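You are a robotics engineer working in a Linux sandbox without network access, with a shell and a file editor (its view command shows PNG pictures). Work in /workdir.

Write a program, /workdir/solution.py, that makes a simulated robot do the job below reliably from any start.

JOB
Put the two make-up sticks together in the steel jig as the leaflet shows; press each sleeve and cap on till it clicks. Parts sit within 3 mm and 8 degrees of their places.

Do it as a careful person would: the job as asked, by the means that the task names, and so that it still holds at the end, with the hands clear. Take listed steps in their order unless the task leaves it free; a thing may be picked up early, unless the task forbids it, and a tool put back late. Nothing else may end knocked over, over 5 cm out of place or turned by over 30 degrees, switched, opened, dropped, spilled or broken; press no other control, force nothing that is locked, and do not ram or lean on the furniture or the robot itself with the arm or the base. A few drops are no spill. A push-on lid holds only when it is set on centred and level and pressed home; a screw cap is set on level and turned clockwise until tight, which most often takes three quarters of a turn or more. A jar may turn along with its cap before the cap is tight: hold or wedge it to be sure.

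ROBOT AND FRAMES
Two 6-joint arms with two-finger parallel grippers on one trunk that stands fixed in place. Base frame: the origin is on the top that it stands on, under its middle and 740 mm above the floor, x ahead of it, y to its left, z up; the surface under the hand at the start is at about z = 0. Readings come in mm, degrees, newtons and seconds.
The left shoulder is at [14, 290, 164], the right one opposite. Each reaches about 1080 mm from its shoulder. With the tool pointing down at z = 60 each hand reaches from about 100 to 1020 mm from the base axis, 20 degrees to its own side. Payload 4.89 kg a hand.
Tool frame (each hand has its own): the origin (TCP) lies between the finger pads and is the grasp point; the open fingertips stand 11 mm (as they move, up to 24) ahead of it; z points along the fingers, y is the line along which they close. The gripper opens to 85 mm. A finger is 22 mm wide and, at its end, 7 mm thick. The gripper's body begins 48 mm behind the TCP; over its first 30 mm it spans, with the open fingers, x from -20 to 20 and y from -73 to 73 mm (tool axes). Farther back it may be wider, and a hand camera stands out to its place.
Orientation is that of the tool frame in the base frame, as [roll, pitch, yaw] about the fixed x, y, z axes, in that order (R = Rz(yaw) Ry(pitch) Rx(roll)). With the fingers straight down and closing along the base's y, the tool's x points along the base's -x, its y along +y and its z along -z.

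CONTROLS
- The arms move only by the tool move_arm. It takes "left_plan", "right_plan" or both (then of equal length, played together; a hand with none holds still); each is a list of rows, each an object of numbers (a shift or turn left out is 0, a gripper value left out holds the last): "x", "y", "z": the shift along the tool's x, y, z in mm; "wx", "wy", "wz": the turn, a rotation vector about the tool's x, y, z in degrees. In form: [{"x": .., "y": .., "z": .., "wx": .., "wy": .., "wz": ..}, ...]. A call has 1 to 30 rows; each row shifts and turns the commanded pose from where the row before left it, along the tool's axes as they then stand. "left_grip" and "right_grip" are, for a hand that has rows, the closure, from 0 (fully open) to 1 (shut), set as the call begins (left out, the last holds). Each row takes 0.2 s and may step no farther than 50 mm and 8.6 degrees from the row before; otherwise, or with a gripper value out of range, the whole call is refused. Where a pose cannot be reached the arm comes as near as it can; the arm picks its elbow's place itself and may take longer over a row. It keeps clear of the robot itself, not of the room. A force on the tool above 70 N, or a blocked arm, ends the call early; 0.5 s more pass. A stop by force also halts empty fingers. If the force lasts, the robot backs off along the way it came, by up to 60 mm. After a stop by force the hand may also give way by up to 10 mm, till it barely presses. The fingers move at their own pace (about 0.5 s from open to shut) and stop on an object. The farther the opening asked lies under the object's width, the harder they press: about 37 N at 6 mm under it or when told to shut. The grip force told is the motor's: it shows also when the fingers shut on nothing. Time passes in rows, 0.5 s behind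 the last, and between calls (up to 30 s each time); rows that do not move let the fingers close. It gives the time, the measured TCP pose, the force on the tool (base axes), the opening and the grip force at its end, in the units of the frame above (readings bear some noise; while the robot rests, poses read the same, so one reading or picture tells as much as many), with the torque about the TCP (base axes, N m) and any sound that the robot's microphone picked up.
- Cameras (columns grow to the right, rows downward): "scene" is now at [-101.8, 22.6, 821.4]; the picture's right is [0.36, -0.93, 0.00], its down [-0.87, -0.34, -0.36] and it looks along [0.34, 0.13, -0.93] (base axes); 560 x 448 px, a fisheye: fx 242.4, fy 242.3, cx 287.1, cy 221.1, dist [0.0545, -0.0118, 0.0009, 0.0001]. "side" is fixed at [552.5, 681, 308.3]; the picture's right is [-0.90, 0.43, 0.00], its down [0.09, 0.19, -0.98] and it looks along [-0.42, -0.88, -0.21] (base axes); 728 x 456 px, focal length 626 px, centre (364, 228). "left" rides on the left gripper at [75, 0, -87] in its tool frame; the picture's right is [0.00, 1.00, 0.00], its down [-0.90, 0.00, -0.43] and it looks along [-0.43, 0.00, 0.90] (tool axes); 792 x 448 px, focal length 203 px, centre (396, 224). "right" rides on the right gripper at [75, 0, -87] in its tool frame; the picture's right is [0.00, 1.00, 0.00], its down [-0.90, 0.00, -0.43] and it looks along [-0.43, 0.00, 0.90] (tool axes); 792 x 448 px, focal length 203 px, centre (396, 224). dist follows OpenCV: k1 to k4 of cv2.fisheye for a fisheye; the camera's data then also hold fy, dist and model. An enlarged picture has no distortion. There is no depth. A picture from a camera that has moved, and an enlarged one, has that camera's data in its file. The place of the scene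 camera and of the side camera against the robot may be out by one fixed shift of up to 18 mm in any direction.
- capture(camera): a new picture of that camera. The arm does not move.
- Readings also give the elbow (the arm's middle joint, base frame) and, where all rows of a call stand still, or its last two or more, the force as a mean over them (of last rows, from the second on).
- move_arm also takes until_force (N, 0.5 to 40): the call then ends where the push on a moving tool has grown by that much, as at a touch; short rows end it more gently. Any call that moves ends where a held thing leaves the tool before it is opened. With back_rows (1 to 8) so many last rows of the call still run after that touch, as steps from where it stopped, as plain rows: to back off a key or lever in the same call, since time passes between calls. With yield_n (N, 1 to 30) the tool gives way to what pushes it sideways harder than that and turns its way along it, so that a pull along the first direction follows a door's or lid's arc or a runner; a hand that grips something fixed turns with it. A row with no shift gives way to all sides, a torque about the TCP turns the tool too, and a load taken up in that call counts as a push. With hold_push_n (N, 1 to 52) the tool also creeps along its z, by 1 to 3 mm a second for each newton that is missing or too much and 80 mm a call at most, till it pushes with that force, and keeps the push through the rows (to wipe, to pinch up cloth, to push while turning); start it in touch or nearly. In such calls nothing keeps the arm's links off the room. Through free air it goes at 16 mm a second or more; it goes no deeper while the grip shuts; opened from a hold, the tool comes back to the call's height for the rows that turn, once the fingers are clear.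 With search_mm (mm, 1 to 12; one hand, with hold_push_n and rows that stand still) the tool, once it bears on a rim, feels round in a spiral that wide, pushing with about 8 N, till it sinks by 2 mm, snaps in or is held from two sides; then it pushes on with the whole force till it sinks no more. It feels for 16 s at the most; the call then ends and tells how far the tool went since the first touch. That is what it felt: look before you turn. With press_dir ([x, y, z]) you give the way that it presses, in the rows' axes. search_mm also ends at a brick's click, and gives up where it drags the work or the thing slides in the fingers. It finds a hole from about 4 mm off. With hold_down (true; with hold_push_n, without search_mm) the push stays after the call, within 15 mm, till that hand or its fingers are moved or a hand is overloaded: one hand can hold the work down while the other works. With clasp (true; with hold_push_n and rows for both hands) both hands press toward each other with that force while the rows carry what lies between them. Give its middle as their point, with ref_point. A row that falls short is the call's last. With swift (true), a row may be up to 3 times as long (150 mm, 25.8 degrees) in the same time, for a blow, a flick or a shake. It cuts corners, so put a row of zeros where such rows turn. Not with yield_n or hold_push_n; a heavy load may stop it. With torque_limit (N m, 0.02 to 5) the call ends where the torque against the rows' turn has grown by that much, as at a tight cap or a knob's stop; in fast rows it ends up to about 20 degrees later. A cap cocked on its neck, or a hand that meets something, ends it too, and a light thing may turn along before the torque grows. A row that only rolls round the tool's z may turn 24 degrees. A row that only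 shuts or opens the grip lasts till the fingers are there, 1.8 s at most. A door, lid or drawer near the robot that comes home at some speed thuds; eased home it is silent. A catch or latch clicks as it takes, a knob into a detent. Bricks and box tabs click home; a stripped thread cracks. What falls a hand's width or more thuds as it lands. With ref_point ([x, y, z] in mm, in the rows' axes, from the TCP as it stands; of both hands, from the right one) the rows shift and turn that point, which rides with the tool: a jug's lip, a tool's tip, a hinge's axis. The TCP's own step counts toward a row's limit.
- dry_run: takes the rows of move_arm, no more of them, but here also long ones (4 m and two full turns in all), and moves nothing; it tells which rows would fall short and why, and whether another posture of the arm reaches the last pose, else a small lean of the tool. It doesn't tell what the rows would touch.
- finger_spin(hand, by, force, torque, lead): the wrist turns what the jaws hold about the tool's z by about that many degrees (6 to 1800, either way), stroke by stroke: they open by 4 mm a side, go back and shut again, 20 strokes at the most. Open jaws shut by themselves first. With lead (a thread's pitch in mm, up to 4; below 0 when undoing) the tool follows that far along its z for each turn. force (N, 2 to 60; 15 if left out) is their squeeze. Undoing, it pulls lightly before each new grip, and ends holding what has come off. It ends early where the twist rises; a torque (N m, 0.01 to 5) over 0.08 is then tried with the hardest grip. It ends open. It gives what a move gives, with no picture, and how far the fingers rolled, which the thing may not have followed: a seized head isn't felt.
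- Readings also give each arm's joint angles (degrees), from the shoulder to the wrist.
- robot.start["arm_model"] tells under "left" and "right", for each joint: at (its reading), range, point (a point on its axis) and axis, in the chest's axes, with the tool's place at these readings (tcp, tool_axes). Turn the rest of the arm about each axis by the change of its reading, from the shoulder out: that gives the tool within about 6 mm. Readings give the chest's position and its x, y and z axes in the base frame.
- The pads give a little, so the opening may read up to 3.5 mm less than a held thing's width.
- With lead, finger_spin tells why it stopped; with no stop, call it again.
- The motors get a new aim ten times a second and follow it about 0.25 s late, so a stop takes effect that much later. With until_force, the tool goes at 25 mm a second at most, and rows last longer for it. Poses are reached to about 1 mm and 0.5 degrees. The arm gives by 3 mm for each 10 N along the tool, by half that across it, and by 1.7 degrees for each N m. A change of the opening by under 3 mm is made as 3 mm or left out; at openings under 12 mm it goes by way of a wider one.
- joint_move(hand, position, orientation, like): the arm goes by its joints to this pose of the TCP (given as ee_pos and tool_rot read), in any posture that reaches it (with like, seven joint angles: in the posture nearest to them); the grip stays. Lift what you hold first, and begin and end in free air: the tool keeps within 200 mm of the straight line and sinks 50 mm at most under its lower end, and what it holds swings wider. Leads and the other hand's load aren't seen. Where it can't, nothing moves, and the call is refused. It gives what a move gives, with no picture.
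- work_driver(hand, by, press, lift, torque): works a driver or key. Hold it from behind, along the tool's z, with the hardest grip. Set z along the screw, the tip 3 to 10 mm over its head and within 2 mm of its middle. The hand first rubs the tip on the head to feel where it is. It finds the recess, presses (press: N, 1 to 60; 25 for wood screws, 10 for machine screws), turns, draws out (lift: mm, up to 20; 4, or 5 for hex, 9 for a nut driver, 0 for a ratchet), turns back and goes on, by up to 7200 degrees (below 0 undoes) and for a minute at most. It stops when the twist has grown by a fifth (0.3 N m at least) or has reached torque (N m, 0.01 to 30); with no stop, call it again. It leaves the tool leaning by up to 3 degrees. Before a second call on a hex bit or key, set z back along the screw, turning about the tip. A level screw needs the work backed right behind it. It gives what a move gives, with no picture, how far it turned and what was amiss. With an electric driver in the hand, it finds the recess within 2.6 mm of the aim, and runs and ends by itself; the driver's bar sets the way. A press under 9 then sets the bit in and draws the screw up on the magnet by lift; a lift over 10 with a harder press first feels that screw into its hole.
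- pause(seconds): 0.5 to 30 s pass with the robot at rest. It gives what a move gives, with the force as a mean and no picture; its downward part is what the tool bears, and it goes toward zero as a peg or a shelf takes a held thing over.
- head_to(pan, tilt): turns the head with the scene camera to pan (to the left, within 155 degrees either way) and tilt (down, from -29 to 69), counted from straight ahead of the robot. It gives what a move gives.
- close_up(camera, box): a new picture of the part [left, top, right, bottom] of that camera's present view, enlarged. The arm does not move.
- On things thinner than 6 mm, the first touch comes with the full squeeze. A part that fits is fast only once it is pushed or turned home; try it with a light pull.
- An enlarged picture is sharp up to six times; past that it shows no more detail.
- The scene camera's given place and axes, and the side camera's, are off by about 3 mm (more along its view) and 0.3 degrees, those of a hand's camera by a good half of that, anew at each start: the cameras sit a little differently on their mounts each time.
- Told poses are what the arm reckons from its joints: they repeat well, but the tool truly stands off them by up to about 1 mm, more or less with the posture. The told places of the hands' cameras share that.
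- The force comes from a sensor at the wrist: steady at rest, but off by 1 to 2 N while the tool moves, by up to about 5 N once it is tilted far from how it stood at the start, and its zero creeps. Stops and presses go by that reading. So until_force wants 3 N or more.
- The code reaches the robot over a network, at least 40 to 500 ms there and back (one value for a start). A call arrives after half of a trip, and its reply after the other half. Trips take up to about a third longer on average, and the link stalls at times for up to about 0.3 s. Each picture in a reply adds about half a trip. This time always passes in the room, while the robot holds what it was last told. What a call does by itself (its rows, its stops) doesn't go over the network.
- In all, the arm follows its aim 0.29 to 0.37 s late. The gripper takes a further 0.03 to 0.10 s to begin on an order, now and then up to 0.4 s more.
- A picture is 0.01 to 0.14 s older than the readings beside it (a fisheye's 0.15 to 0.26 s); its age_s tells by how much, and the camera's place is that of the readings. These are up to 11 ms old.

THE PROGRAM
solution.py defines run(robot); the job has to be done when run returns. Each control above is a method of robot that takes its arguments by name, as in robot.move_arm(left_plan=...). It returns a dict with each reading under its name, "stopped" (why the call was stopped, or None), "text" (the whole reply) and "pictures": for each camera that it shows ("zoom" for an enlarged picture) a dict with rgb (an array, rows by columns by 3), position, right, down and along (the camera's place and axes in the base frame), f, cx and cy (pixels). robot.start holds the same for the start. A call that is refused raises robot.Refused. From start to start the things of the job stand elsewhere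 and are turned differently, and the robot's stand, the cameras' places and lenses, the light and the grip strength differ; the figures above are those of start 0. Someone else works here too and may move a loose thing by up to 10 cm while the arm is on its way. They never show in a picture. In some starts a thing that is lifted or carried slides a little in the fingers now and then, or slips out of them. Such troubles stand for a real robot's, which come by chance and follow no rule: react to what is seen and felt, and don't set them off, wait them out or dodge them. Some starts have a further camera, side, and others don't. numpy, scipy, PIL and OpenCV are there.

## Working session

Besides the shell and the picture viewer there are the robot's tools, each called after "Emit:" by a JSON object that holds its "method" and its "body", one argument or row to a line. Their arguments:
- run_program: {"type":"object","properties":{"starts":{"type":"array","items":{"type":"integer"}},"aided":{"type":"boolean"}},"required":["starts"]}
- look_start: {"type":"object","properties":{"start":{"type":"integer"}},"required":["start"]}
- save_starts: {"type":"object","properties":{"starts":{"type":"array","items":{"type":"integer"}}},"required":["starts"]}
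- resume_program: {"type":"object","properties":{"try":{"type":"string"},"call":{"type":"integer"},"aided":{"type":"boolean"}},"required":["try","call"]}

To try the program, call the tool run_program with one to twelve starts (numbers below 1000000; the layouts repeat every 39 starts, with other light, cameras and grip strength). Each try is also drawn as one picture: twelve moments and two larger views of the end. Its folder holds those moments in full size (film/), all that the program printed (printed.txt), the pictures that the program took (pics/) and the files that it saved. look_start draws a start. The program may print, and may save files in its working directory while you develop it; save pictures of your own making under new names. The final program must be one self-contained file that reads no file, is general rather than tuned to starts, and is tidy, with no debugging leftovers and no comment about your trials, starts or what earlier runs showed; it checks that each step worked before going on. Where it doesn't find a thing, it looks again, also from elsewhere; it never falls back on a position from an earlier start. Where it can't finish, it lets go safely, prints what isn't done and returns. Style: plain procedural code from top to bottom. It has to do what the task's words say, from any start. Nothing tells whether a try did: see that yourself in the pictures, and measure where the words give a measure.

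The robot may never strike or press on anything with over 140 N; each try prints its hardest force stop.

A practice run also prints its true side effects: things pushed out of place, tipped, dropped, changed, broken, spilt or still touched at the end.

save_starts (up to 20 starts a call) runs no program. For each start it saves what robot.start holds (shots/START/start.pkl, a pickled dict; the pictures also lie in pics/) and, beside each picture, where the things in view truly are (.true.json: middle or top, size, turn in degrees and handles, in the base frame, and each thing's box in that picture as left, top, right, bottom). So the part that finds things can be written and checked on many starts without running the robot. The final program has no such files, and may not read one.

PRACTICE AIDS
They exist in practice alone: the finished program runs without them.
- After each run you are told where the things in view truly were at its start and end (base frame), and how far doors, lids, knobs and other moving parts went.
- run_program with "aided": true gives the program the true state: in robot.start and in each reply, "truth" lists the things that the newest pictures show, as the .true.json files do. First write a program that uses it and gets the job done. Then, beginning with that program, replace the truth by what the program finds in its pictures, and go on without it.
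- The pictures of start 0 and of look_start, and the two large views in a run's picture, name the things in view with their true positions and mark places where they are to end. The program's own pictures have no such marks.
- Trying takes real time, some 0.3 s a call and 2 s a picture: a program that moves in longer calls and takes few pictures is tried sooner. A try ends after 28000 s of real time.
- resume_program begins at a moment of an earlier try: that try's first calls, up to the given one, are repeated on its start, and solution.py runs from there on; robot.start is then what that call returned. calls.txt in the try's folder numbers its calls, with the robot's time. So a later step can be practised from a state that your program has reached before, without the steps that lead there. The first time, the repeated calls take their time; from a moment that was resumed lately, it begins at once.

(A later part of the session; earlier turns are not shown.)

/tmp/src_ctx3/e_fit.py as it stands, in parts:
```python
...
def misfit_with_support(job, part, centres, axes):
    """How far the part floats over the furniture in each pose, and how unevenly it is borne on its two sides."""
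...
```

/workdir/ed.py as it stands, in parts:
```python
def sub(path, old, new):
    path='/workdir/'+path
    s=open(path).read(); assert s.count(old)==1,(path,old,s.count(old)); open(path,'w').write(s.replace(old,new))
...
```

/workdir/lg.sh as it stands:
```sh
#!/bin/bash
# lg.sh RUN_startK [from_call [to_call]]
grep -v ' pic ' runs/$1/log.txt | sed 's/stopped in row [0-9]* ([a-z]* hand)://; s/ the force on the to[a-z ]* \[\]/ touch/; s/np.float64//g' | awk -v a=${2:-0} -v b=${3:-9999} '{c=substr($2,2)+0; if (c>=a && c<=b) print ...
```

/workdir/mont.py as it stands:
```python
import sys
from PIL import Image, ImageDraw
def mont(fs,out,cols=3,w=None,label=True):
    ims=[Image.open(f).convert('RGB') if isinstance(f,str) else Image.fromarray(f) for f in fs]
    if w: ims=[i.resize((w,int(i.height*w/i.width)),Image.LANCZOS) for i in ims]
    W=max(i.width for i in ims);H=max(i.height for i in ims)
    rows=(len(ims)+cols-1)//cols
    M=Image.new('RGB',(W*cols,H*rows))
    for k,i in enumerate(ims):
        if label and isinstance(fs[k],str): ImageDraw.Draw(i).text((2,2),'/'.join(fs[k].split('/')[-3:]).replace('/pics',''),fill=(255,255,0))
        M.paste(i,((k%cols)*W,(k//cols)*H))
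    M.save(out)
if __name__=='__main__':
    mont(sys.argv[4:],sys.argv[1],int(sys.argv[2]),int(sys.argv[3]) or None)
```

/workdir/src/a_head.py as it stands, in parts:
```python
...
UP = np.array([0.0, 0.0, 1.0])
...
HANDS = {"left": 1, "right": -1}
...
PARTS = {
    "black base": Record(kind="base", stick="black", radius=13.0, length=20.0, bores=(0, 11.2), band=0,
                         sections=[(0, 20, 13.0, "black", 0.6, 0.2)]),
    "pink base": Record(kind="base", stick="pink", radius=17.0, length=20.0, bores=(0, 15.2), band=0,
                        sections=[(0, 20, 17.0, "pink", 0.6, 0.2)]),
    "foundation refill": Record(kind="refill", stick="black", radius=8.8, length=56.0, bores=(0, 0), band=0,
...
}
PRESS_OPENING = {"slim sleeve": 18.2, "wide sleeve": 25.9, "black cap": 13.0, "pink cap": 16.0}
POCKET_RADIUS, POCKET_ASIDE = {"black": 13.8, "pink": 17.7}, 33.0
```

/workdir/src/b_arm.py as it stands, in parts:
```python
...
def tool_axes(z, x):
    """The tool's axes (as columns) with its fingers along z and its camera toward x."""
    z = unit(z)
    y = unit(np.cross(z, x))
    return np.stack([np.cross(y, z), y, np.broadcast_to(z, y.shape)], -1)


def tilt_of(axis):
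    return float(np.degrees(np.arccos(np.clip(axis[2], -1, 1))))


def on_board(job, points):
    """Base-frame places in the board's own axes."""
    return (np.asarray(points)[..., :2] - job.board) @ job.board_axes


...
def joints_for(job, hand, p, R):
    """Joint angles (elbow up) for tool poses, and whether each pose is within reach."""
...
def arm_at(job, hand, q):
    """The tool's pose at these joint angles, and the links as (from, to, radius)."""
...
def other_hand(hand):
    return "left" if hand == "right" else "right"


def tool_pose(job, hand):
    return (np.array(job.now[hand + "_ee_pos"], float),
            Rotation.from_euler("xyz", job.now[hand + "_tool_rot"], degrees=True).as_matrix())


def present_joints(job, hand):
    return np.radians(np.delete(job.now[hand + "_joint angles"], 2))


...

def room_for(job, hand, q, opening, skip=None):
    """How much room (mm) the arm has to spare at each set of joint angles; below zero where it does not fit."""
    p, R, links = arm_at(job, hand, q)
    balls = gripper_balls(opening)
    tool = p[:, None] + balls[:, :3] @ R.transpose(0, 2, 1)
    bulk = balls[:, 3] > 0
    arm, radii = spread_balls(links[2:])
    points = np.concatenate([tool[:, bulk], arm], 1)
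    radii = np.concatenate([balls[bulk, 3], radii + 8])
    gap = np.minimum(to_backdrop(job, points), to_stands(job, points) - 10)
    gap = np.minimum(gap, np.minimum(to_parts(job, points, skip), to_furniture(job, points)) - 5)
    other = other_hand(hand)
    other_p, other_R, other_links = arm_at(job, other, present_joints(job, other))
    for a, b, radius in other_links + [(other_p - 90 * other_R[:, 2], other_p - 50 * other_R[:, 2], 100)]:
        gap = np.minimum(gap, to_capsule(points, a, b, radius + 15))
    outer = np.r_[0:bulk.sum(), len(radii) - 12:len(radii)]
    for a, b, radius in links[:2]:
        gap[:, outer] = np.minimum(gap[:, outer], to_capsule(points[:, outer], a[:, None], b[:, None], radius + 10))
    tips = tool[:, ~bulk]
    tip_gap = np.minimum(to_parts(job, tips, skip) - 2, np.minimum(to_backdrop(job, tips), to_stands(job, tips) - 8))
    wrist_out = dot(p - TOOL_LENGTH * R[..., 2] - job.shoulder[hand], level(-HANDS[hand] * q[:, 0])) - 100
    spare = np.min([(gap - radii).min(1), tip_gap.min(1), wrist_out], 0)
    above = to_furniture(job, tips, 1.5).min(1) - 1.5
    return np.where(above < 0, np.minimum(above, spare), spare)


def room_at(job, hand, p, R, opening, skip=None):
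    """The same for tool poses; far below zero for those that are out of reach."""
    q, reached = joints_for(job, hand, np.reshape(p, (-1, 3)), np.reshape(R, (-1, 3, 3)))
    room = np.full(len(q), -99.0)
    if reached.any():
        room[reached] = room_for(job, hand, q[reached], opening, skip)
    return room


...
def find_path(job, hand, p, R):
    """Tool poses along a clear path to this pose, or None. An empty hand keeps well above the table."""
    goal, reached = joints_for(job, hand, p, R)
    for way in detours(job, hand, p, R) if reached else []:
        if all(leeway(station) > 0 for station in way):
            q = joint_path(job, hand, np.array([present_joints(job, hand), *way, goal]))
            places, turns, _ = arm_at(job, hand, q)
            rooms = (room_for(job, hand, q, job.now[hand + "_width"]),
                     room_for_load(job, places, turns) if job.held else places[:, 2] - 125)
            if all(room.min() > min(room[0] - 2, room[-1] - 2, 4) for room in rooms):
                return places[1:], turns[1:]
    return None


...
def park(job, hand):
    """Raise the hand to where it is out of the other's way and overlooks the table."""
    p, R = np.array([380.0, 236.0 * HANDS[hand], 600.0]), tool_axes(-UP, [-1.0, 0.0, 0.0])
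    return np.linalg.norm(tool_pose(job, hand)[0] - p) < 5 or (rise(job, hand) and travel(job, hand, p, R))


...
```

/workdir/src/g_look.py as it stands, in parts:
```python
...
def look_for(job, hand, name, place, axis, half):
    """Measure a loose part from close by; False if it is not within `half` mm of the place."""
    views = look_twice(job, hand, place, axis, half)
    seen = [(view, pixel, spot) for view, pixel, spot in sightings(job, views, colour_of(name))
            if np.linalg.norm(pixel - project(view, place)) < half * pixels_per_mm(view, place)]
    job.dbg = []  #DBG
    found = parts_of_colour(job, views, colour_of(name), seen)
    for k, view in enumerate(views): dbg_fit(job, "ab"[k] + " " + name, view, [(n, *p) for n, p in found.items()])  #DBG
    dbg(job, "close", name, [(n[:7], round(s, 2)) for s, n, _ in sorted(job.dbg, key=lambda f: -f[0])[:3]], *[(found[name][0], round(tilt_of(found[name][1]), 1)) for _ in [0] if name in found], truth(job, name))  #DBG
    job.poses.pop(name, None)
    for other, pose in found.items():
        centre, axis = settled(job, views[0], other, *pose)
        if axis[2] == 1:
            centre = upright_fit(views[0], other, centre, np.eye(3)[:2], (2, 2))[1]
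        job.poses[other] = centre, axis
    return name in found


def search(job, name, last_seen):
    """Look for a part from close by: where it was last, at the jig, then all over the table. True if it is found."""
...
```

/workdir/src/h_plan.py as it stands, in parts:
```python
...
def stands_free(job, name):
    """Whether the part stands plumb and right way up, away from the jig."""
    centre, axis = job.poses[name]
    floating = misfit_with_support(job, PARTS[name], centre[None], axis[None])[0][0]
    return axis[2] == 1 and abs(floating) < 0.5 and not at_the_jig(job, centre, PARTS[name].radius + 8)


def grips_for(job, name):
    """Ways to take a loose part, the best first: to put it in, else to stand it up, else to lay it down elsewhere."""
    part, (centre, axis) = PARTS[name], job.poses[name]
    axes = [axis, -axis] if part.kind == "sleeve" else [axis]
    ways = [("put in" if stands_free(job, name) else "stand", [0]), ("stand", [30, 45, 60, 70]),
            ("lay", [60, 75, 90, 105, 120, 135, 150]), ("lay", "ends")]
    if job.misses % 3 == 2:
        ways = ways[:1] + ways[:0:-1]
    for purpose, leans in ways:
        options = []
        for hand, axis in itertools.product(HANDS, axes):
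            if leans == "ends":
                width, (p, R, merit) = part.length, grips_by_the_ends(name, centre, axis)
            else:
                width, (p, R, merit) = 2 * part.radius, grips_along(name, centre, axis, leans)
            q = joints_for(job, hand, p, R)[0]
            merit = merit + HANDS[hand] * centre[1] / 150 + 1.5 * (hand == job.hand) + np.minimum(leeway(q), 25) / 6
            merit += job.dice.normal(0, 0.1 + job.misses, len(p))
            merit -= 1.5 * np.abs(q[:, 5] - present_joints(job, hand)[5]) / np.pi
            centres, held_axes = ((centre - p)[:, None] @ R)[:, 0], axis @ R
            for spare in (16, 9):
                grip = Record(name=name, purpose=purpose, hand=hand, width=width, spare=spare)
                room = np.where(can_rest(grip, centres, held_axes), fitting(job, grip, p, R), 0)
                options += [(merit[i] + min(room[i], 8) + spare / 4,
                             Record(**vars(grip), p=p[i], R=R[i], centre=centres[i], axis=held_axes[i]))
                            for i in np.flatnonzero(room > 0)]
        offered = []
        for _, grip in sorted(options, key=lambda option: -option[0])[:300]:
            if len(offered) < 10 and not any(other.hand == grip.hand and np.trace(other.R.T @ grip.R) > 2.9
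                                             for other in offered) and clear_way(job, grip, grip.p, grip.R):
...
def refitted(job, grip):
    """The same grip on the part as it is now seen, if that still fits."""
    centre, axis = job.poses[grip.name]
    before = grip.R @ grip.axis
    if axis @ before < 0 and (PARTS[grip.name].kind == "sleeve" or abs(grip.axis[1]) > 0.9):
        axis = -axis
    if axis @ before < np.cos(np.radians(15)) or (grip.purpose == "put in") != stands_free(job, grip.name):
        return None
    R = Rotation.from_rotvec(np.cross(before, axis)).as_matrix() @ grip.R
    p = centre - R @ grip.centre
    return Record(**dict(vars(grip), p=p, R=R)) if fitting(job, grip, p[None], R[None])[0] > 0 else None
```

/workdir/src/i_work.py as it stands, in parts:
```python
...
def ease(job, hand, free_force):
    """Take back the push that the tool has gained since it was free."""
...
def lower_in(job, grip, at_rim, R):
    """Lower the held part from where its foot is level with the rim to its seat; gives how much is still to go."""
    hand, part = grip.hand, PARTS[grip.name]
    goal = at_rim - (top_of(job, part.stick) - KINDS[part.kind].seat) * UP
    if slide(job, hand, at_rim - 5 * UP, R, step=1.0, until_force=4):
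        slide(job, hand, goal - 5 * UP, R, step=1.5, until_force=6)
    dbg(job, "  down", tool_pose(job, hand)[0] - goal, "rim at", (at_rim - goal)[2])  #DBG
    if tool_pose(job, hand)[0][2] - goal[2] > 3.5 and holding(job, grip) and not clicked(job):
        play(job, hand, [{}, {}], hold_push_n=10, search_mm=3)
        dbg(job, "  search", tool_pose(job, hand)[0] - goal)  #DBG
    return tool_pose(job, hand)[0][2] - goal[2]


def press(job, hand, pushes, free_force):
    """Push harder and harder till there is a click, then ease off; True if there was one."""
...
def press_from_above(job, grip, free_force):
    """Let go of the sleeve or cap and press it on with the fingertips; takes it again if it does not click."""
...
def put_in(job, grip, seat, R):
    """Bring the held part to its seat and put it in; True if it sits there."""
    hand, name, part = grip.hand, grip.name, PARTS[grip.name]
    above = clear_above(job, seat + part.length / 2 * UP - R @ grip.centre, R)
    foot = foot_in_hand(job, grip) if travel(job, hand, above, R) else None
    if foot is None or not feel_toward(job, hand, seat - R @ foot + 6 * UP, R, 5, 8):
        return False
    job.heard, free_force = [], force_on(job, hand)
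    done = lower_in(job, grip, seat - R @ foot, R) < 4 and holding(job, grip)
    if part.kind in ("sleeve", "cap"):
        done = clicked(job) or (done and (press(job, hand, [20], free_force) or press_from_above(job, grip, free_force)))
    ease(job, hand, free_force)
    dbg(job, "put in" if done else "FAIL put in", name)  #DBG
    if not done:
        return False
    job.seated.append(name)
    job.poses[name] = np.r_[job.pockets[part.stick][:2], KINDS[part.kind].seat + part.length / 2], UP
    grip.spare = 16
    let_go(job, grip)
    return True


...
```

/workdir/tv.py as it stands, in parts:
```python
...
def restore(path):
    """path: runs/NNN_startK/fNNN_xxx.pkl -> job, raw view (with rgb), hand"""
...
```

```bash
cd /workdir; W=150 ./lg.sh 015_start1 | grep -v "survey\| stack " | head -90
```

```text
  12.9 c8   jig [(3.69), (1.66)] [287.79  -5.41  27.77] [ 0.37 -1.52 -0.23]
  51.1 c23  close black base [('black b', (1.52)), ('black c', (0.63)), ('black c', (0.39))] (array([294.13, 100.22,  19.45]), 3.3) ([293.0, 99.0, 18.
  57.9 c26  take black base put in right short 0.71 spare 16 w 26.00 z [ 0.  0. -1.] x [-0.71 -0.71  0.  ]
  64.8 c31  held black base 1.17 shift [ 0.28 -0.02 -1.19] true ([2.6, 0.2, 25.0], 0) grip [ 0.6  -0.   24.54]
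  71.8 c34    down [-0.12  0.2   1.45] rim at 8.00
  71.8 c34  put in black base
  85.3 c44  close pink base [('pink ba', (1.91)), ('pink ca', (0.8))] (array([ 268.44, -269.8 ,   18.13]), 0.3) ([268.0, -272.0, 18.0], 0)
  95.6 c52  close pink base [('pink ba', (1.96)), ('pink ca', (0.74))] (array([ 269.05, -270.24,   18.46]), 0.4) ([268.0, -272.0, 18.0], 0)
 105.7 c60  close pink base [('pink ba', (1.96)), ('pink ca', (0.74))] (array([ 269.04, -270.1 ,   18.17]), 0.3) ([268.0, -272.0, 18.0], 0)
 115.7 c68  close pink base [('pink ba', (1.94)), ('pink ca', (0.75))] (array([ 268.97, -270.25,   18.21]), 0.1) ([268.0, -272.0, 18.0], 0)
 126.3 c76  close pink base [('pink ba', (2.03)), ('pink ca', (0.78))] (array([ 270.13, -271.27,   18.38]), 0.6) ([268.0, -272.0, 18.0], 0)
 126.3 c77  FAIL grip does not settle pink base
 126.3 c77  RETRY pink base
 166.8 c93  close pink base [('pink ba', (1.77)), ('pink ca', (0.72))] (array([ 268.46, -270.1 ,   17.19]), 1.2) ([268.0, -272.0, 18.0], 0)
 173.5 c96  take pink base put in left short 1.15 spare 16 w 34.00 z [ 0.  0. -1.] x [-0.87  0.5   0.  ]
 181.1 c101 held pink base 1.49 shift [-1.06  1.02  1.82] true ([-1.0, -0.5, 22.6], 1) grip [ 0.71  0.   23.31]
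 189.0 c104   down [ 0.28 -0.76 -2.13] rim at 8.00
 189.0 c104 put in pink base
 214.5 c119 close foundation refill [('foundat', (1.34))] (array([396.33,  60.98,  34.17]), 1.2) ([395.0, 59.0, 36.0], 0)
 220.8 c122 take foundation refill put in left short 0.22 spare 16 w 17.60 z [ 0.  0. -1.] x [-0.26  0.97  0.  ]
 230.9 c127 held foundation refill 1.15 shift [0.84 0.95 0.32] true ([-1.5, 0.6, 12.9], 0) grip [-0.04 -0.   12.97]
 238.7 c130   down [ 0.18 -0.64  0.01] rim at 13.00
 238.7 c130 put in foundation refill
 263.0 c144 close blush refill [('blush r', (1.7))] (array([428.62, -40.49,  31.62]), 0.4) ([429.0, -39.0, 32.0], 0)
 268.9 c147 take blush refill put in left short 0.42 spare 16 w 25.00 z [ 0.  0. -1.] x [-0. -1.  0.]
 279.4 c152 held blush refill 1.66 shift [-0.25  0.92  0.96] true ([-1.7, -0.6, 17.7], 0) grip [ 0.34 -0.   17.02]
 288.0 c155   down [ 0.32 -0.29 -0.79] rim at 13.00
 288.0 c155 put in blush refill
 300.1 c164 close slim sleeve [('slim sl', (1.63)), ('wide sl', (0.64))] (array([397.9 , 243.45,  17.88]), 89.7) ([397.0, 241.0, 19.0], 90)
 306.5 c167 take slim sleeve stand left short 0.42 spare 16 w 21.60 z [-0.36  0.61 -0.71] x [-0.36  0.61  0.71]
 321.8 c172 set down slim sleeve at [402.62 219.68  29.5 ] off [-0.35  0.6  -1.4 ]
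 351.1 c188 close slim sleeve [('slim sl', (1.47)), ('wide sl', (0.69))] (array([404.11, 219.99,  28.16]), 0.7) ([402.0, 220.0, 30.0], 0)
 357.6 c191 take slim sleeve put in left short 0.69 spare 16 w 21.60 z [ 0.  0. -1.] x [0.87 0.5  0.  ]
 371.4 c197 held slim sleeve 1.32 shift [-0.68  0.84  1.07] true ([-1.8, 0.8, 17.8], 1) grip [ 0.22 -0.   17.55]
 384.9 c201   down [0.51 0.2  0.08] rim at 48.00
 386.9 c202   press 20 moved [ 0.1 -0.5 -0.8] F [-0.9  0.  18.7] w 22.00
 395.5 c208   tips on top [-0.1  -0.28  0.34] w 18.00
 397.5 c209   ! None ['heard: snap']
 397.5 c209   press 22 moved [ 0.5 -0.6 -2. ] F [-2.5  1.3 20.3] w 18.40
 401.0 c212 put in slim sleeve
 424.7 c225 close wide sleeve [('wide sl', (1.47)), ('wide sl', (1.46))] (array([226.45, 168.11,  24.21]), 1.5) ([227.0, 169.0, 26.0], 0)
 431.1 c228 take wide sleeve put in left short 0.88 spare 16 w 29.40 z [ 0.  0. -1.] x [ 0.26 -0.97  0.  ]
 443.3 c233 held wide sleeve 1.67 shift [-1.62  0.98  2.38] true ([-2.2, -0.8, 20.6], 0) grip [-0.61  0.   20.7 ]
 454.7 c236   down [-0.67 -0.03  2.12] rim at 40.00
 456.7 c237   press 20 moved [ 1.2 -1.3 -4.3] F [-2.5  0.8 18.1] w 29.20
 465.1 c243   tips on top [ 0.   -0.89 -0.11] w 26.80
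 467.8 c244   press 22 moved [ 1.9 -0.6 -2.4] F [ 2.8  1.9 14.4] w 27.20
 470.5 c245   press 32 moved [ 1.2 -0.6 -1. ] F [ 2.7  2.1 28.6] w 27.20
 473.3 c246   press 42 moved [ 1.6 -0.5 -0.1] F [ 5.4  4.5 47.9] w 27.20
 475.3 c247   press 52 moved [ 0.2 -0.4 -0.1] F [ 3.5  6.5 52.3] w 27.20
 477.5 c248   !  the held thing left the tool []
 485.5 c253   tips on top [-0.2  -0.79 -0.01] w 25.60
 487.5 c254   press 22 moved [ 2.3 -0.9 -2.6] F [ 0.8 -1.  19.5] w 26.40
 490.1 c255   press 32 moved [ 0.3 -0.6 -0.3] F [ 1.4 -1.7 30.3] w 26.40
 492.2 c256   press 42 moved [ 0.7 -1.2 -0.7] F [ 1.  -1.4 40.5] w 26.40
 494.3 c257   !  the held thing left the tool []
 494.3 c257   press 52 moved [ 3.3 -1.6 -0.1] F [0.8 1.2 6.6] w 27.60
 496.3 c259   !  the held thing left the tool []
 502.0 c263 FAIL put in wide sleeve
 506.9 c266 held wide sleeve 1.65 shift [-2.07  1.03  1.94] true ([-3.5, -1.1, 20.3], 1) grip [-0.61  0.   20.7 ]
 513.9 c269   down [ 0.06  0.08 34.46] rim at 40.00
 527.2 c270   !  it sank and bears again, or  []
 527.2 c270   search [-1.54 -2.52 -1.24]
 529.3 c271   press 20 moved [ 0.4 -0.5 -2.1] F [-1.8  4.1 17.8] w 29.20
 537.6 c277   tips on top [ 0.19 -0.59 -0.01] w 26.40
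 540.2 c278   press 22 moved [ 0.7 -0.7 -0.4] F [-1.3  1.4 21.4] w 24.00
 542.3 c279   ! None ['heard: snap']
 542.3 c279   press 32 moved [-0.3 -0.3 -1.2] F [-3.   3.6 31.4] w 24.00
 546.0 c282 put in wide sleeve
 557.1 c291 close black cap [('black c', (1.87)), ('black c', (1.85))] (array([396.03, 117.38,  19.7 ]), 90.8) ([395.0, 117.0, 21.0], 90)
 563.5 c294 take black cap stand left short 1.35 spare 16 w 26.00 z [ 0.17 -0.47 -0.87] x [-0.29  0.82 -0.5 ]
 570.6 c298   !  the held thing left the too []
 570.6 c298 RETRY black cap
 596.9 c310 close black cap [('black c', (1.88)), ('black c', (1.88)), ('black c', (0.43))] (array([431.21, 153.61,  20.9 ]), 90.5) ([432.0, 152.0, 21
 603.9 c313 take black cap stand right short 0.56 spare 16 w 26.00 z [ 0.47 -0.53 -0.71] x [ 0.47 -0.53  0.71]
 619.5 c318 set down black cap at [417.67 159.69  33.  ] off [0.16 0.11 2.1 ]
 638.3 c332 close black cap [('black c', (1.69)), ('black c', (1.69)), ('black c', (0.33))] (array([418.46, 159.57,  34.47]), 0.2) ([417.0, 159.0, 33.
 645.2 c335 take black cap put in right short 0.97 spare 16 w 26.00 z [ 0.  0. -1.] x [-0.87 -0.5   0.  ]
 653.0 c340 held black cap 1.22 shift [ 1.31 -0.02 -2.14] true ([3.1, -0.1, 15.9], 0) grip [ 0.56 -0.   16.71]
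 664.8 c343   down [-0.03 -0.11  2.82] rim at 43.00
 666.8 c344   press 20 moved [ 0.3  0.3 -0.6] F [-0.9 -3.3 20.4] w 26.00
 675.2 c350   tips on top [0.1  0.36 1.3 ] w 13.20
 677.2 c351   press 22 moved [ 0.   0.5 -1.5] F [-0.9 -0.7 21.6] w 13.20
 679.3 c352   ! None ['heard: snap']
 679.3 c352   press 32 moved [ 0.4 -0.2 -1.1] F [-2.2 -2.4 32.2] w 13.60
 683.0 c355 put in black cap
 694.6 c364 close pink cap [('pink ca', (2.13)), ('pink ca', (2.12))] (array([439.23,  21.97,  24.27]), 88.8) ([440.0, 21.0, 25.0], 90)
 701.2 c367 take pink cap stand right short 0.90 spare 16 w 34.00 z [ 0.23 -0.67 -0.71] x [ 0.23 -0.67  0.71]
 716.4 c372 set down pink cap at [387.77  24.67  29.  ] off [0.07 1.18 2.13]
 745.5 c388 close pink cap [('pink ca', (1.82)), ('pink ca', (1.82))] (array([386.13,  26.58,  30.4 ]), 0.8) ([388.0, 26.0, 29.0], 0)
```

```bash
cd /workdir && ls runs/015_start1/*.pkl | sed -n 8,14p; grep "c44 \|c45 \|c46 \|c52 \|c53 " runs/015_start1/log.txt | cut -c1-100; python3 - <<'E'
from tv import *
job,v,hand=restore('runs/015_start1/f011_a_pink_base.pkl')
print(hand,job.board,job.poses['pink base'],stands_free(job,'pink base'),tool_pose(job,hand))
c,a=job.poses['pink base']; print(on_board(job,c),misfit_with_support(job,PARTS['pink base'],c[None],a[None]))
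g=next(grips_for(job,'pink base')); print(g.purpose,g.hand,g.p,g.R[:,2],g.R[:,0]); print(refitted(job,g) is not None)
E
```

```text
runs/015_start1/f008_held_black_base.pkl
runs/015_start1/f009_a_pink_base.pkl
runs/015_start1/f010_b_pink_base.pkl
runs/015_start1/f011_a_pink_base.pkl
runs/015_start1/f012_b_pink_base.pkl
runs/015_start1/f013_a_pink_base.pkl
runs/015_start1/f014_b_pink_base.pkl
  85.3 c44  pic f009_a_pink_base
  85.3 c44  pic f010_b_pink_base
  85.3 c44  close pink base [('pink ba', np.float64(1.91)), ('pink ca', np.float64(0.8))] (array([ 2
  95.6 c52  pic f011_a_pink_base
  95.6 c52  pic f012_b_pink_base
  95.6 c52  close pink base [('pink ba', np.float64(1.96)), ('pink ca', np.float64(0.74))] (array([ 
right [317.79  -5.38] (array([ 268.33, -270.15,   17.91]), array([0., 0., 1.])) True (array([ 302. , -213.1,   88.8]), array([[-0.35, -0.87, -0.35],
       [-0.61,  0.5 , -0.62],
       [ 0.71, -0.  , -0.7 ]]))
[ -49.66 -264.73] (array([-0.09]), array([0.]))
stand right [ 275.22 -258.21   36.7 ] [-0.35 -0.61 -0.71] [-0.35 -0.61  0.71]
False
```

```bash
cd /workdir && python3 - <<'E'
from ed import *
B='src/b_arm.py'; H='src/h_plan.py'; I='src/i_work.py'
sub(B,'def room_for(job, hand, q, opening, skip=None):','def room_for(job, hand, q, other_q, opening, skip=None):')
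sub(B,'''    other = other_hand(hand)
    other_p, other_R, other_links = arm_at(job, other, present_joints(job, other))
''','''    other_p, other_R, other_links = arm_at(job, other_hand(hand), other_q)
''')
sub(B,'''    """The same for tool poses; far below zero for those that are out of reach."""''','''    """The same for tool poses, with the other arm parked; far below zero for those that are out of reach."""''')
sub(B,'''        room[reached] = room_for(job, hand, q[reached], opening, skip)''','''        other_q = joints_for(job, other_hand(hand), *parked(other_hand(hand)))[0]
        room[reached] = room_for(job, hand, q[reached], other_q, opening, skip)''')
sub(B,'''room_for(job, hand, q, job.now[hand + "_width"]),''','''room_for(job, hand, q, present_joints(job, other_hand(hand)), job.now[hand + "_width"]),''')
sub(B,'''def tool_pose(job, hand):''','''def parked(hand):
    """The tool pose at which a hand is out of the other's way and overlooks the table."""
    return np.array([380.0, 236.0 * HANDS[hand], 600.0]), tool_axes(-UP, [-1.0, 0.0, 0.0])


def tool_pose(job, hand):''')
sub(B,'''    """Raise the hand to where it is out of the other's way and overlooks the table."""
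    p, R = np.array([380.0, 236.0 * HANDS[hand], 600.0]), tool_axes(-UP, [-1.0, 0.0, 0.0])
''','''    p, R = parked(hand)
''')
sub(H,'''    ways = [("put in" if stands_free(job, name) else "stand", [0]),''','''    standing = stands_free(job, name)
    ways = [("put in" if standing else "stand", [0]),''')
sub(H,'hand=hand, width=width, spare=spare)','hand=hand, width=width, spare=spare, standing=standing)')
sub(H,'(grip.purpose == "put in") != stands_free(job, grip.name)','grip.standing != stands_free(job, grip.name)')
sub('src/a_head.py','"slim sleeve": 18.2, "wide sleeve": 25.9','"slim sleeve": 16.9, "wide sleeve": 24.3')
sub(I,'(done and (press(job, hand, [20], free_force) or press_from_above(job, grip, free_force)))','(done and press_from_above(job, grip, free_force))')
sub(I,'''    hand, part = grip.hand, PARTS[grip.name]
    p, R = tool_pose(job, hand)
    opening''','''    hand, part = grip.hand, PARTS[grip.name]
    ease(job, hand, free_force)
    p, R = tool_pose(job, hand)
    opening''')
sub('src/g_look.py','[(n[:7], round(s, 2)) for s, n, _ in sorted(job.dbg, key=lambda f: -f[0])[:3]], *[(found[name][0], round(tilt_of(found[name][1]), 1)) for _ in [0] if name in found]',
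 '*[f"{n[:7]} {max(s for s, m, _ in job.dbg if m == n):.2f}" for n in {f[1] for f in job.dbg}], *([found[name][0].round(1), round(tilt_of(found[name][1]))] if name in found else [])')
E
./build.sh; cat > chk.py <<'E'
import sys,re,glob,os
# chk.py RUN : short digest per start
for d in sorted(glob.glob(f'runs/{sys.argv[1]}_start*'),key=lambda s:int(s.split('start')[1])):
    if not os.path.exists(d+'/log.txt'): print(d,'no log'); continue
    L=open(d+'/log.txt').read().splitlines()
    ev=[]
    for l in L:
        c=l.split()[1]
        if 'FAIL' in l: ev.append(c+':'+' '.join(l.split('FAIL')[1].split()[:4])[:34])
        elif 'held thing' in l: ev.append(c+':drop')
        elif 'out of reach' in l: ev.append(c+':oor')
        elif '  search' in l: ev.append(c+':srch')
    clicks=[re.search(r'press (\d+)',b).group(1) if 'press' in b else 'in' for a,b in zip(L,L[1:]) if 'snap' in a]
    print(d[5:],'seated',sum(' put in ' in l and 'take' not in l and 'FAIL' not in l for l in L),'takes',sum(' take ' in l and 'FAIL' not in l for l in L),'clicks',','.join(clicks),'|',' '.join(ev)[:420])
E
python3 chk.py 015
```

```text
015_start1 seated 8 takes 12 clicks 22,32,32,20 | c77:grip does not settle c248:drop c257:drop c259:drop c263:put in wide sleeve c270:srch c298:drop
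```

Emit:
{"method": "run_program", "body": {
  "starts": [12,16,3,8,19,21,27,36,14,22],
  "aided": true
}}

```text
start 12: the program ran to its end; ended at 879 s after 414 calls; force stops 0; side effects: none; picture: runs/016_start12/film.png
truly, at the start (base frame, mm): black twist base middle [360.0, 332.0, 15.0], turned 165.0 degrees; foundation refill middle [287.0, 316.0, 36.0], turned 111.0 degrees; pink twist base middle [386.0, -225.0, 18.0], turned -152.0 degrees; blush refill middle [144.0, -202.0, 12.0], turned -89.0 degrees; slim gold sleeve middle [444.0, 231.0, 19.0], turned -175.0 degrees; black stick cap middle [371.0, 221.0, 21.0], turned -178.0 degrees; wide gold sleeve middle [437.0, 165.0, 26.0], turned 75.0 degrees; pink stick cap middle [414.0, -41.0, 25.0], turned 150.0 degrees; stick leaflet middle [577.0, 11.0, 133.0], turned -91.0 degrees; blue work board middle [316.0, 45.0, 7.0], turned -90.0 degrees; steel jig middle [286.0, 45.0, 18.0], turned -90.0 degrees
truly, at the end (base frame, mm): black twist base middle [287.0, 79.0, 30.0], turned 157.0 degrees; foundation refill middle [287.0, 79.0, 55.0], turned 160.0 degrees; pink twist base middle [287.0, 12.0, 30.0], turned 40.0 degrees; blush refill middle [287.0, 12.0, 51.0], turned 175.0 degrees; slim gold sleeve middle [287.0, 79.0, 57.0], turned -35.0 degrees; black stick cap middle [287.0, 79.0, 65.0], turned 132.0 degrees; wide gold sleeve middle [287.0, 12.0, 53.0], turned -90.0 degrees; pink stick cap middle [287.0, 12.0, 61.0], turned 39.0 degrees

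start 16: the program ran to its end; ended at 2920 s after 1562 calls; force stops 0; side effects: none; picture: runs/016_start16/film.png
truly, at the start (base frame, mm): black twist base middle [215.0, 94.0, 18.0], turned -16.0 degrees; foundation refill middle [109.0, 193.0, 36.0], turned 175.0 degrees; pink twist base middle [305.0, -92.0, 18.0], turned -12.0 degrees; blush refill middle [219.0, -265.0, 32.0], turned 83.0 degrees; slim gold sleeve middle [342.0, 30.0, 19.0], turned -174.0 degrees; black stick cap middle [317.0, 132.0, 21.0], turned 118.0 degrees; wide gold sleeve middle [301.0, -319.0, 15.0], turned -1.0 degrees; pink stick cap middle [326.0, -196.0, 25.0], turned -17.0 degrees; stick leaflet middle [497.0, 34.0, 133.0], turned -89.0 degrees
truly, at the end (base frame, mm): black twist base middle [187.0, 28.0, 30.0], turned 13.0 degrees; foundation refill middle [187.0, 28.0, 55.0], turned -155.0 degrees; pink twist base middle [186.0, -38.0, 30.0], turned 172.0 degrees; blush refill middle [186.0, -38.0, 51.0], turned 70.0 degrees; slim gold sleeve middle [187.0, 28.0, 57.0], turned 86.0 degrees; black stick cap middle [187.0, 28.0, 65.0], turned -115.0 degrees; wide gold sleeve middle [186.0, -38.0, 53.0], turned -43.0 degrees; pink stick cap middle [286.0, -64.0, 25.0], turned -90.0 degrees
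The pink cap could not be put in.
Not done: pink cap

start 3: the program ran to its end; ended at 886 s after 405 calls; force stops 0; side effects: none; picture: runs/016_start3/film.png
truly, at the start (base frame, mm): black twist base middle [299.0, 357.0, 10.0], turned 176.0 degrees; foundation refill middle [157.0, 81.0, 36.0], turned 99.0 degrees; pink twist base middle [380.0, -32.0, 18.0], turned 116.0 degrees; blush refill middle [344.0, -120.0, 32.0], turned -138.0 degrees; slim gold sleeve middle [130.0, -79.0, 19.0], turned -125.0 degrees; black stick cap middle [200.0, 344.0, 18.0], turned -27.0 degrees; wide gold sleeve middle [259.0, -218.0, 26.0], turned -122.0 degrees; pink stick cap middle [142.0, -220.0, 25.0], turned 154.0 degrees; stick leaflet middle [535.0, 40.0, 133.0], turned -93.0 degrees
truly, at the end (base frame, mm): black twist base middle [237.0, 78.0, 30.0], turned -168.0 degrees; foundation refill middle [237.0, 79.0, 55.0], turned -95.0 degrees; pink twist base middle [236.0, 12.0, 30.0], turned -35.0 degrees; blush refill middle [236.0, 12.0, 51.0], turned -122.0 degrees; slim gold sleeve middle [237.0, 78.0, 57.0], turned -113.0 degrees; black stick cap middle [237.0, 78.0, 65.0], turned 13.0 degrees; wide gold sleeve middle [236.0, 12.0, 53.0], turned 74.0 degrees; pink stick cap middle [236.0, 12.0, 61.0], turned 125.0 degrees

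start 8: the program ran to its end; ended at 879 s after 475 calls; force stops 0; side effects: none; picture: runs/016_start8/film.png
truly, at the start (base frame, mm): black twist base middle [351.0, 94.0, 18.0], turned 104.0 degrees; foundation refill middle [310.0, 255.0, 8.0], turned -177.0 degrees; pink twist base middle [119.0, -303.0, 16.0], turned 124.0 degrees; blush refill middle [370.0, -144.0, 32.0], turned 89.0 degrees; slim gold sleeve middle [249.0, 51.0, 19.0], turned 171.0 degrees; black stick cap middle [307.0, -138.0, 21.0], turned 116.0 degrees; wide gold sleeve middle [354.0, -227.0, 26.0], turned 28.0 degrees; pink stick cap middle [395.0, -90.0, 25.0], turned -163.0 degrees; stick leaflet middle [541.0, -28.0, 133.0], turned -92.0 degrees
truly, at the end (base frame, mm): black twist base middle [237.0, -22.0, 30.0], turned 144.0 degrees; foundation refill middle [237.0, -21.0, 55.0], turned -27.0 degrees; pink twist base middle [236.0, -88.0, 30.0], turned 10.0 degrees; blush refill middle [236.0, -88.0, 51.0], turned -44.0 degrees; slim gold sleeve middle [237.0, -22.0, 57.0], turned -60.0 degrees; black stick cap middle [237.0, -22.0, 65.0], turned -159.0 degrees; wide gold sleeve middle [236.0, -88.0, 53.0], turned -77.0 degrees; pink stick cap middle [236.0, -88.0, 61.0], turned 91.0 degrees

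start 19: the program ran to its end; ended at 573 s after 323 calls; force stops 0; side effects: none; picture: runs/016_start19/film.png
truly, at the start (base frame, mm): black twist base middle [243.0, 324.0, 18.0], turned -61.0 degrees; foundation refill middle [342.0, -24.0, 36.0], turned -138.0 degrees; pink twist base middle [272.0, -240.0, 17.0], turned 163.0 degrees; blush refill middle [124.0, 26.0, 32.0], turned 139.0 degrees; slim gold sleeve middle [303.0, 310.0, 19.0], turned 169.0 degrees; black stick cap middle [302.0, 241.0, 21.0], turned 159.0 degrees; wide gold sleeve middle [282.0, 170.0, 26.0], turned 104.0 degrees; pink stick cap middle [84.0, -118.0, 25.0], turned 161.0 degrees; stick leaflet middle [477.0, 12.0, 133.0], turned -88.0 degrees
truly, at the end (base frame, mm): black twist base middle [187.0, 78.0, 30.0], turned -33.0 degrees; foundation refill middle [187.0, 78.0, 55.0], turned 8.0 degrees; pink twist base middle [187.0, 12.0, 30.0], turned 160.0 degrees; blush refill middle [187.0, 12.0, 51.0], turned 4.0 degrees; slim gold sleeve middle [187.0, 78.0, 57.0], turned -99.0 degrees; black stick cap middle [187.0, 78.0, 65.0], turned -117.0 degrees; wide gold sleeve middle [187.0, 12.0, 53.0], turned -77.0 degrees; pink stick cap middle [187.0, 12.0, 61.0], turned -91.0 degrees

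start 21: the program ran to its end; ended at 2180 s after 1274 calls; force stops 0; side effects: none; picture: runs/016_start21/film.png
truly, at the start (base frame, mm): black twist base middle [434.0, 326.0, 18.0], turned 77.0 degrees; foundation refill middle [140.0, 324.0, 9.0], turned 91.0 degrees; pink twist base middle [267.0, -174.0, 18.0], turned -8.0 degrees; blush refill middle [406.0, -181.0, 32.0], turned -30.0 degrees; slim gold sleeve middle [426.0, 187.0, 19.0], turned 131.0 degrees; black stick cap middle [214.0, 351.0, 21.0], turned 166.0 degrees; wide gold sleeve middle [415.0, -7.0, 26.0], turned -21.0 degrees; pink stick cap middle [205.0, 16.0, 25.0], turned -72.0 degrees; stick leaflet middle [579.0, 136.0, 133.0], turned -90.0 degrees; blue work board middle [316.0, 95.0, 7.0], turned -90.0 degrees; steel jig middle [286.0, 95.0, 18.0], turned -90.0 degrees
truly, at the end (base frame, mm): black twist base middle [286.0, 128.0, 30.0], turned 153.0 degrees; foundation refill middle [287.0, 128.0, 55.0], turned -98.0 degrees; pink twist base middle [286.0, 62.0, 30.0], turned -159.0 degrees; blush refill middle [287.0, 62.0, 51.0], turned 164.0 degrees; slim gold sleeve middle [402.0, 187.0, 19.0], turned 120.0 degrees; black stick cap middle [214.0, 351.0, 21.0], turned -117.0 degrees; wide gold sleeve middle [415.0, -7.0, 26.0], turned -21.0 degrees; pink stick cap middle [205.0, 16.0, 25.0], turned -125.0 degrees
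The slim sleeve could not be put in.
Not done: slim sleeve, wide sleeve, black cap, pink cap

start 27: the program ran to its end; ended at 796 s after 382 calls; force stops 0; side effects: none; picture: runs/016_start27/film.png
truly, at the start (base frame, mm): black twist base middle [159.0, 229.0, 18.0], turned 174.0 degrees; foundation refill middle [335.0, 305.0, 9.0], turned -4.0 degrees; pink twist base middle [316.0, -277.0, 18.0], turned -110.0 degrees; blush refill middle [381.0, -222.0, 32.0], turned -76.0 degrees; slim gold sleeve middle [345.0, 124.0, 19.0], turned 139.0 degrees; black stick cap middle [90.0, 213.0, 13.0], turned -165.0 degrees; wide gold sleeve middle [177.0, -270.0, 26.0], turned -101.0 degrees; pink stick cap middle [336.0, -137.0, 25.0], turned -19.0 degrees; stick leaflet middle [534.0, 11.0, 133.0], turned -86.0 degrees
truly, at the end (base frame, mm): black twist base middle [236.0, 27.0, 30.0], turned -51.0 degrees; foundation refill middle [237.0, 27.0, 55.0], turned -111.0 degrees; pink twist base middle [236.0, -38.0, 30.0], turned -156.0 degrees; blush refill middle [236.0, -38.0, 51.0], turned 133.0 degrees; slim gold sleeve middle [236.0, 27.0, 57.0], turned -126.0 degrees; black stick cap middle [236.0, 27.0, 65.0], turned 68.0 degrees; wide gold sleeve middle [236.0, -38.0, 53.0], turned 28.0 degrees; pink stick cap middle [236.0, -38.0, 61.0], turned -81.0 degrees

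start 36: the program ran to its end; ended at 299 s after 118 calls; force stops 0; side effects: none; picture: runs/016_start36/film.png
truly, at the start (base frame, mm): black twist base middle [165.0, 70.0, 14.0], turned -2.0 degrees; foundation refill middle [211.0, 84.0, 36.0], turned 75.0 degrees; pink twist base middle [207.0, -144.0, 18.0], turned 62.0 degrees; blush refill middle [145.0, -215.0, 12.0], turned 90.0 degrees; slim gold sleeve middle [404.0, -37.0, 19.0], turned -150.0 degrees; black stick cap middle [385.0, 29.0, 21.0], turned 123.0 degrees; wide gold sleeve middle [203.0, -357.0, 26.0], turned 155.0 degrees; pink stick cap middle [391.0, -186.0, 25.0], turned -153.0 degrees; stick leaflet middle [585.0, -125.0, 133.0], turned -92.0 degrees; blue work board middle [316.0, -105.0, 7.0], turned -90.0 degrees; steel jig middle [286.0, -105.0, 18.0], turned -90.0 degrees
truly, at the end (base frame, mm): black twist base middle [286.0, -72.0, 30.0], turned -99.0 degrees; foundation refill middle [225.0, 30.0, 17.0], turned 174.0 degrees; pink twist base middle [286.0, -138.0, 30.0], turned -100.0 degrees; blush refill middle [145.0, -215.0, 12.0], turned 90.0 degrees; slim gold sleeve middle [404.0, -37.0, 19.0], turned -149.0 degrees; black stick cap middle [385.0, 29.0, 21.0], turned 163.0 degrees; wide gold sleeve middle [203.0, -357.0, 26.0], turned 155.0 degrees; pink stick cap middle [391.0, -186.0, 25.0], turned -170.0 degrees
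The foundation refill could not be put in.
Not done: foundation refill, blush refill, slim sleeve, wide sleeve, black cap, pink cap

start 14: the program ran to its end; ended at 3349 s after 1330 calls; force stops 0; side effects: none; picture: runs/016_start14/film.png
truly, at the start (base frame, mm): black twist base middle [444.0, -106.0, 18.0], turned 89.0 degrees; foundation refill middle [181.0, 240.0, 36.0], turned -95.0 degrees; pink twist base middle [233.0, -290.0, 17.0], turned -84.0 degrees; blush refill middle [381.0, -261.0, 32.0], turned 142.0 degrees; slim gold sleeve middle [407.0, 253.0, 19.0], turned 105.0 degrees; black stick cap middle [357.0, 95.0, 21.0], turned -77.0 degrees; wide gold sleeve middle [207.0, 52.0, 26.0], turned 18.0 degrees; pink stick cap middle [196.0, -196.0, 25.0], turned -65.0 degrees; stick leaflet middle [595.0, 31.0, 133.0], turned -86.0 degrees
truly, at the end (base frame, mm): black twist base middle [287.0, 29.0, 30.0], turned 5.0 degrees; foundation refill middle [287.0, 30.0, 55.0], turned -90.0 degrees; pink twist base middle [287.0, -37.0, 30.0], turned -154.0 degrees; blush refill middle [286.0, -37.0, 51.0], turned 29.0 degrees; slim gold sleeve middle [287.0, 29.0, 57.0], turned 38.0 degrees; black stick cap middle [287.0, 29.0, 65.0], turned 45.0 degrees; wide gold sleeve middle [287.0, -37.0, 53.0], turned -97.0 degrees; pink stick cap middle [287.0, -37.0, 61.0], turned -150.0 degrees

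start 22: the program ran to its end; ended at 632 s after 348 calls; force stops 0; side effects: none; picture: runs/016_start22/film.png
truly, at the start (base frame, mm): black twist base middle [315.0, 40.0, 18.0], turned 29.0 degrees; foundation refill middle [317.0, 196.0, 36.0], turned -4.0 degrees; pink twist base middle [325.0, -220.0, 18.0], turned 172.0 degrees; blush refill middle [197.0, -329.0, 32.0], turned 143.0 degrees; slim gold sleeve middle [194.0, 239.0, 16.0], turned 63.0 degrees; black stick cap middle [154.0, 56.0, 21.0], turned -131.0 degrees; wide gold sleeve middle [391.0, -139.0, 26.0], turned 37.0 degrees; pink stick cap middle [173.0, -114.0, 25.0], turned 166.0 degrees; stick leaflet middle [545.0, -102.0, 133.0], turned -89.0 degrees
truly, at the end (base frame, mm): black twist base middle [236.0, -22.0, 30.0], turned 95.0 degrees; foundation refill middle [236.0, -22.0, 55.0], turned 162.0 degrees; pink twist base middle [236.0, -89.0, 30.0], turned 120.0 degrees; blush refill middle [236.0, -89.0, 51.0], turned 117.0 degrees; slim gold sleeve middle [236.0, -22.0, 57.0], turned -80.0 degrees; black stick cap middle [236.0, -22.0, 65.0], turned 38.0 degrees; wide gold sleeve middle [236.0, -89.0, 53.0], turned -70.0 degrees; pink stick cap middle [236.0, -89.0, 61.0], turned -89.0 degrees
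```

```bash
cd /workdir; python3 chk.py 016
```

```text
016_start3 seated 8 takes 15 clicks 22,in,22,22 | c43:srch c96:srch c117:drop c163:srch c239:srch c309:srch
016_start8 seated 8 takes 16 clicks 22,22,32,22 | c73:drop c100:srch c366:drop
016_start12 seated 8 takes 16 clicks 32,22,22,32 | c113:srch c192:fell short left [-0.71 c192:still holding slim sleeve c194:fell short left [-0.11 c265:srch c298:srch
016_start14 seated 8 takes 40 clicks 22,32,32,22 | c34:srch c78:srch c104:srch c174:srch c227:take black cap 42.50 c247:drop c281:srch c281:put in black cap c287:srch c287:put in black cap c315:srch c315:put in black cap c321:srch c321:put in black cap c349:srch c349:put in black cap c355:srch c355:put in black cap c383:srch c383:put in black cap c389:srch c389:put in black cap c428:srch c428:put in black cap c434:srch c434:put in black cap c436:drop c470:srch c472:p
016_start16 seated 7 takes 74 clicks 22,32,22 | c56:drop c83:srch c130:srch c194:drop
016_start19 seated 8 takes 12 clicks 22,22,32,32 | c78:srch c209:drop
016_start21 seated 4 takes 66 clicks  | c59:srch
016_start22 seated 8 takes 12 clicks 22,22,in,32 | c63:still holding pink base c121:srch c242:srch c293:srch c336:srch
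016_start27 seated 8 takes 13 clicks 22,22,22,22 | c12:oor c370:srch
016_start36 seated 2 takes 4 clicks  | c81:srch c102:drop c106:no grip foundation refill c108:no grip foundation refill c110:no grip foundation refill c112:no grip foundation refill c114:no grip foundation refill c116:no grip foundation refill c118:no grip foundation refill
```

```bash
cd /workdir && W=170 ./lg.sh 016_start21 150 215 | grep -v "survey\| stack "; echo; W=170 ./lg.sh 016_start16 330 400 | grep -v "survey\| stack "; echo;  W=170 ./lg.sh 016_start36 95 107; echo; W=170 ./lg.sh 016_start12 180 200;  echo; W=170 ./lg.sh 016_start22 50 70
```

```text
 303.5 c158 close slim sleeve wide sl 0.66 slim sl 1.63 [426.1 189.   17.6] 88 ([426.0, 187.0, 19.0], 90)
 310.0 c161 take slim sleeve lay left short 0.47 spare 16 w 21.60 z [-0.24 -0.09 -0.97] x [-0.91 -0.33  0.26]
 318.2 c166 set down slim sleeve at [417.21 186.54  18.8 ] off [0.58 0.1  0.34]
 331.7 c176 close slim sleeve wide sl 0.65 slim sl 1.60 [416.7 188.2  17.2] 89 ([417.0, 186.0, 19.0], 90)
 338.0 c179 take slim sleeve lay left short 0.69 spare 16 w 21.60 z [-0.22 -0.13 -0.97] x [-0.84 -0.48  0.26]
 346.3 c184 set down slim sleeve at [417.21 186.54  18.8 ] off [0.67 0.11 0.17]
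 359.6 c194 close slim sleeve wide sl 0.70 slim sl 1.58 [416.4 188.1  17.1] 89 ([417.0, 186.0, 19.0], 90)
 366.9 c197 take slim sleeve lay left short 0.28 spare 16 w 21.60 z [-0.22 -0.13 -0.97] x [-0.83 -0.49  0.26]
 375.0 c202 set down slim sleeve at [417.21 186.54  18.8 ] off [0.72 0.07 0.11]
 388.6 c212 close slim sleeve wide sl 0.67 slim sl 1.58 [417.2 188.7  17.4] 89 ([418.0, 187.0, 19.0], 90)
 394.8 c215 take slim sleeve lay left short 0.89 spare 16 w 21.60 z [-0.23 -0.13 -0.97] x [-0.84 -0.48  0.26]

 713.4 c332 take black cap put in left short 0.66 spare 16 w 26.00 z [ 0.  0. -1.] x [-0. -1.  0.]
 722.4 c337 held black cap 1.22 shift [0.21 0.97 0.03] true ([0.6, 0.2, 15.9], 0) grip [-0.35  0.   16.48]
 735.3 c340   down [ 0.42 -0.31  0.89] rim at 43.00
 742.0 c344   tips on top [-0.1  -0.35  1.  ] w 13.30
 744.3 c345   ! None ['heard: snap']
 744.3 c345   press 22 moved [ 0.2 -0.3 -2.1] F [-1.7  1.2 21.5] w 13.30
 748.6 c348 put in black cap
 768.6 c358 close pink cap pink ca 2.48 [ 327.7 -195.5   25. ] 90 ([326.0, -196.0, 25.0], 90)
 775.5 c361 take pink cap lay right short 0.35 spare 16 w 34.00 z [-0.25  0.06 -0.97] x [-0.94  0.21  0.26]
 787.0 c366 set down pink cap at [287.95 -64.54  25.  ] off [ 0.41 -0.06 -0.33]
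 802.0 c376 close pink cap pink ca 2.36 [288.3 -63.6  25.3] 90 ([287.0, -65.0, 25.0], 90)
 808.6 c379 take pink cap lay right short 0.54 spare 16 w 34.00 z [-0.5   0.   -0.87] x [-0.87  0.    0.5 ]
 819.0 c384 set down pink cap at [287.95 -64.54  25.  ] off [-0.15 -0.46 -0.13]
 834.0 c394 close pink cap pink ca 2.34 [287.9 -63.9  25.7] 90 ([286.0, -65.0, 25.0], 90)
 841.1 c397 take pink cap lay right short 0.35 spare 16 w 34.00 z [-0.5   0.   -0.87] x [-0.87  0.    0.5 ]

 200.5 c95  close foundation refill foundat 1.45 [209.4  84.5  34.9] 1 ([211.0, 84.0, 36.0], 0)
 206.5 c98  take foundation refill put in left short 0.38 spare 16 w 17.60 z [ 0.  0. -1.] x [-0.5   0.87  0.  ]
 213.1 c102   !  the held thing left the tool []
 213.1 c102 RETRY foundation refill
 218.5 c106 survey {'black cap': ([386.0, 28.0, 21.0], 90), 'foundation refill': ([227.0, 29.0, 17.0], 90), 'slim sleeve': ([405.0, -38.0, 19.0], 90), 'wide sleeve': ([20
 218.5 c106 FAIL no grip foundation refill (array([227.04,  28.99,  16.92]), array([-0.11, -0.99,  0.  ]))
 218.5 c106 RETRY foundation refill

 372.2 c184 close slim sleeve slim sl 1.46 wide sl 1.12 [444.6 227.4  22. ] 89 ([444.0, 231.0, 19.0], 90)
 381.4 c187 take slim sleeve stand left short 1.00 spare 9 w 21.60 z [-0.04  0.5  -0.87] x [ 0.07 -0.86 -0.5 ]
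 394.5 c192 FAIL fell short left [-0.71  0.72  5.72] [ 36.7  37.4  88.6  67.1 110.3 -11.8]
 394.5 c192 RETRY slim sleeve
 394.5 c192 FAIL still holding slim sleeve
 397.5 c194 FAIL fell short left [-0.11 -0.38  5.82] [ 36.7  37.1  88.8  67.7 110.3 -12. ]

  93.7 c50  stack [] right 1.56 [1.86 0.23] []
 105.9 c57  close pink base pink ca 0.84 pink ba 1.89 [ 323.7 -222.2   14.4] 0 ([325.0, -220.0, 18.0], 0)
 112.1 c60  take pink base put in right short 0.67 spare 16 w 34.00 z [ 0.  0. -1.] x [ 0.5  -0.87  0.  ]
 115.3 c63  RETRY pink base
 115.3 c63  FAIL still holding pink base
 126.1 c66  set down pink base at [350.88 -83.52  18.  ] off [0.74 0.26 0.89]
```

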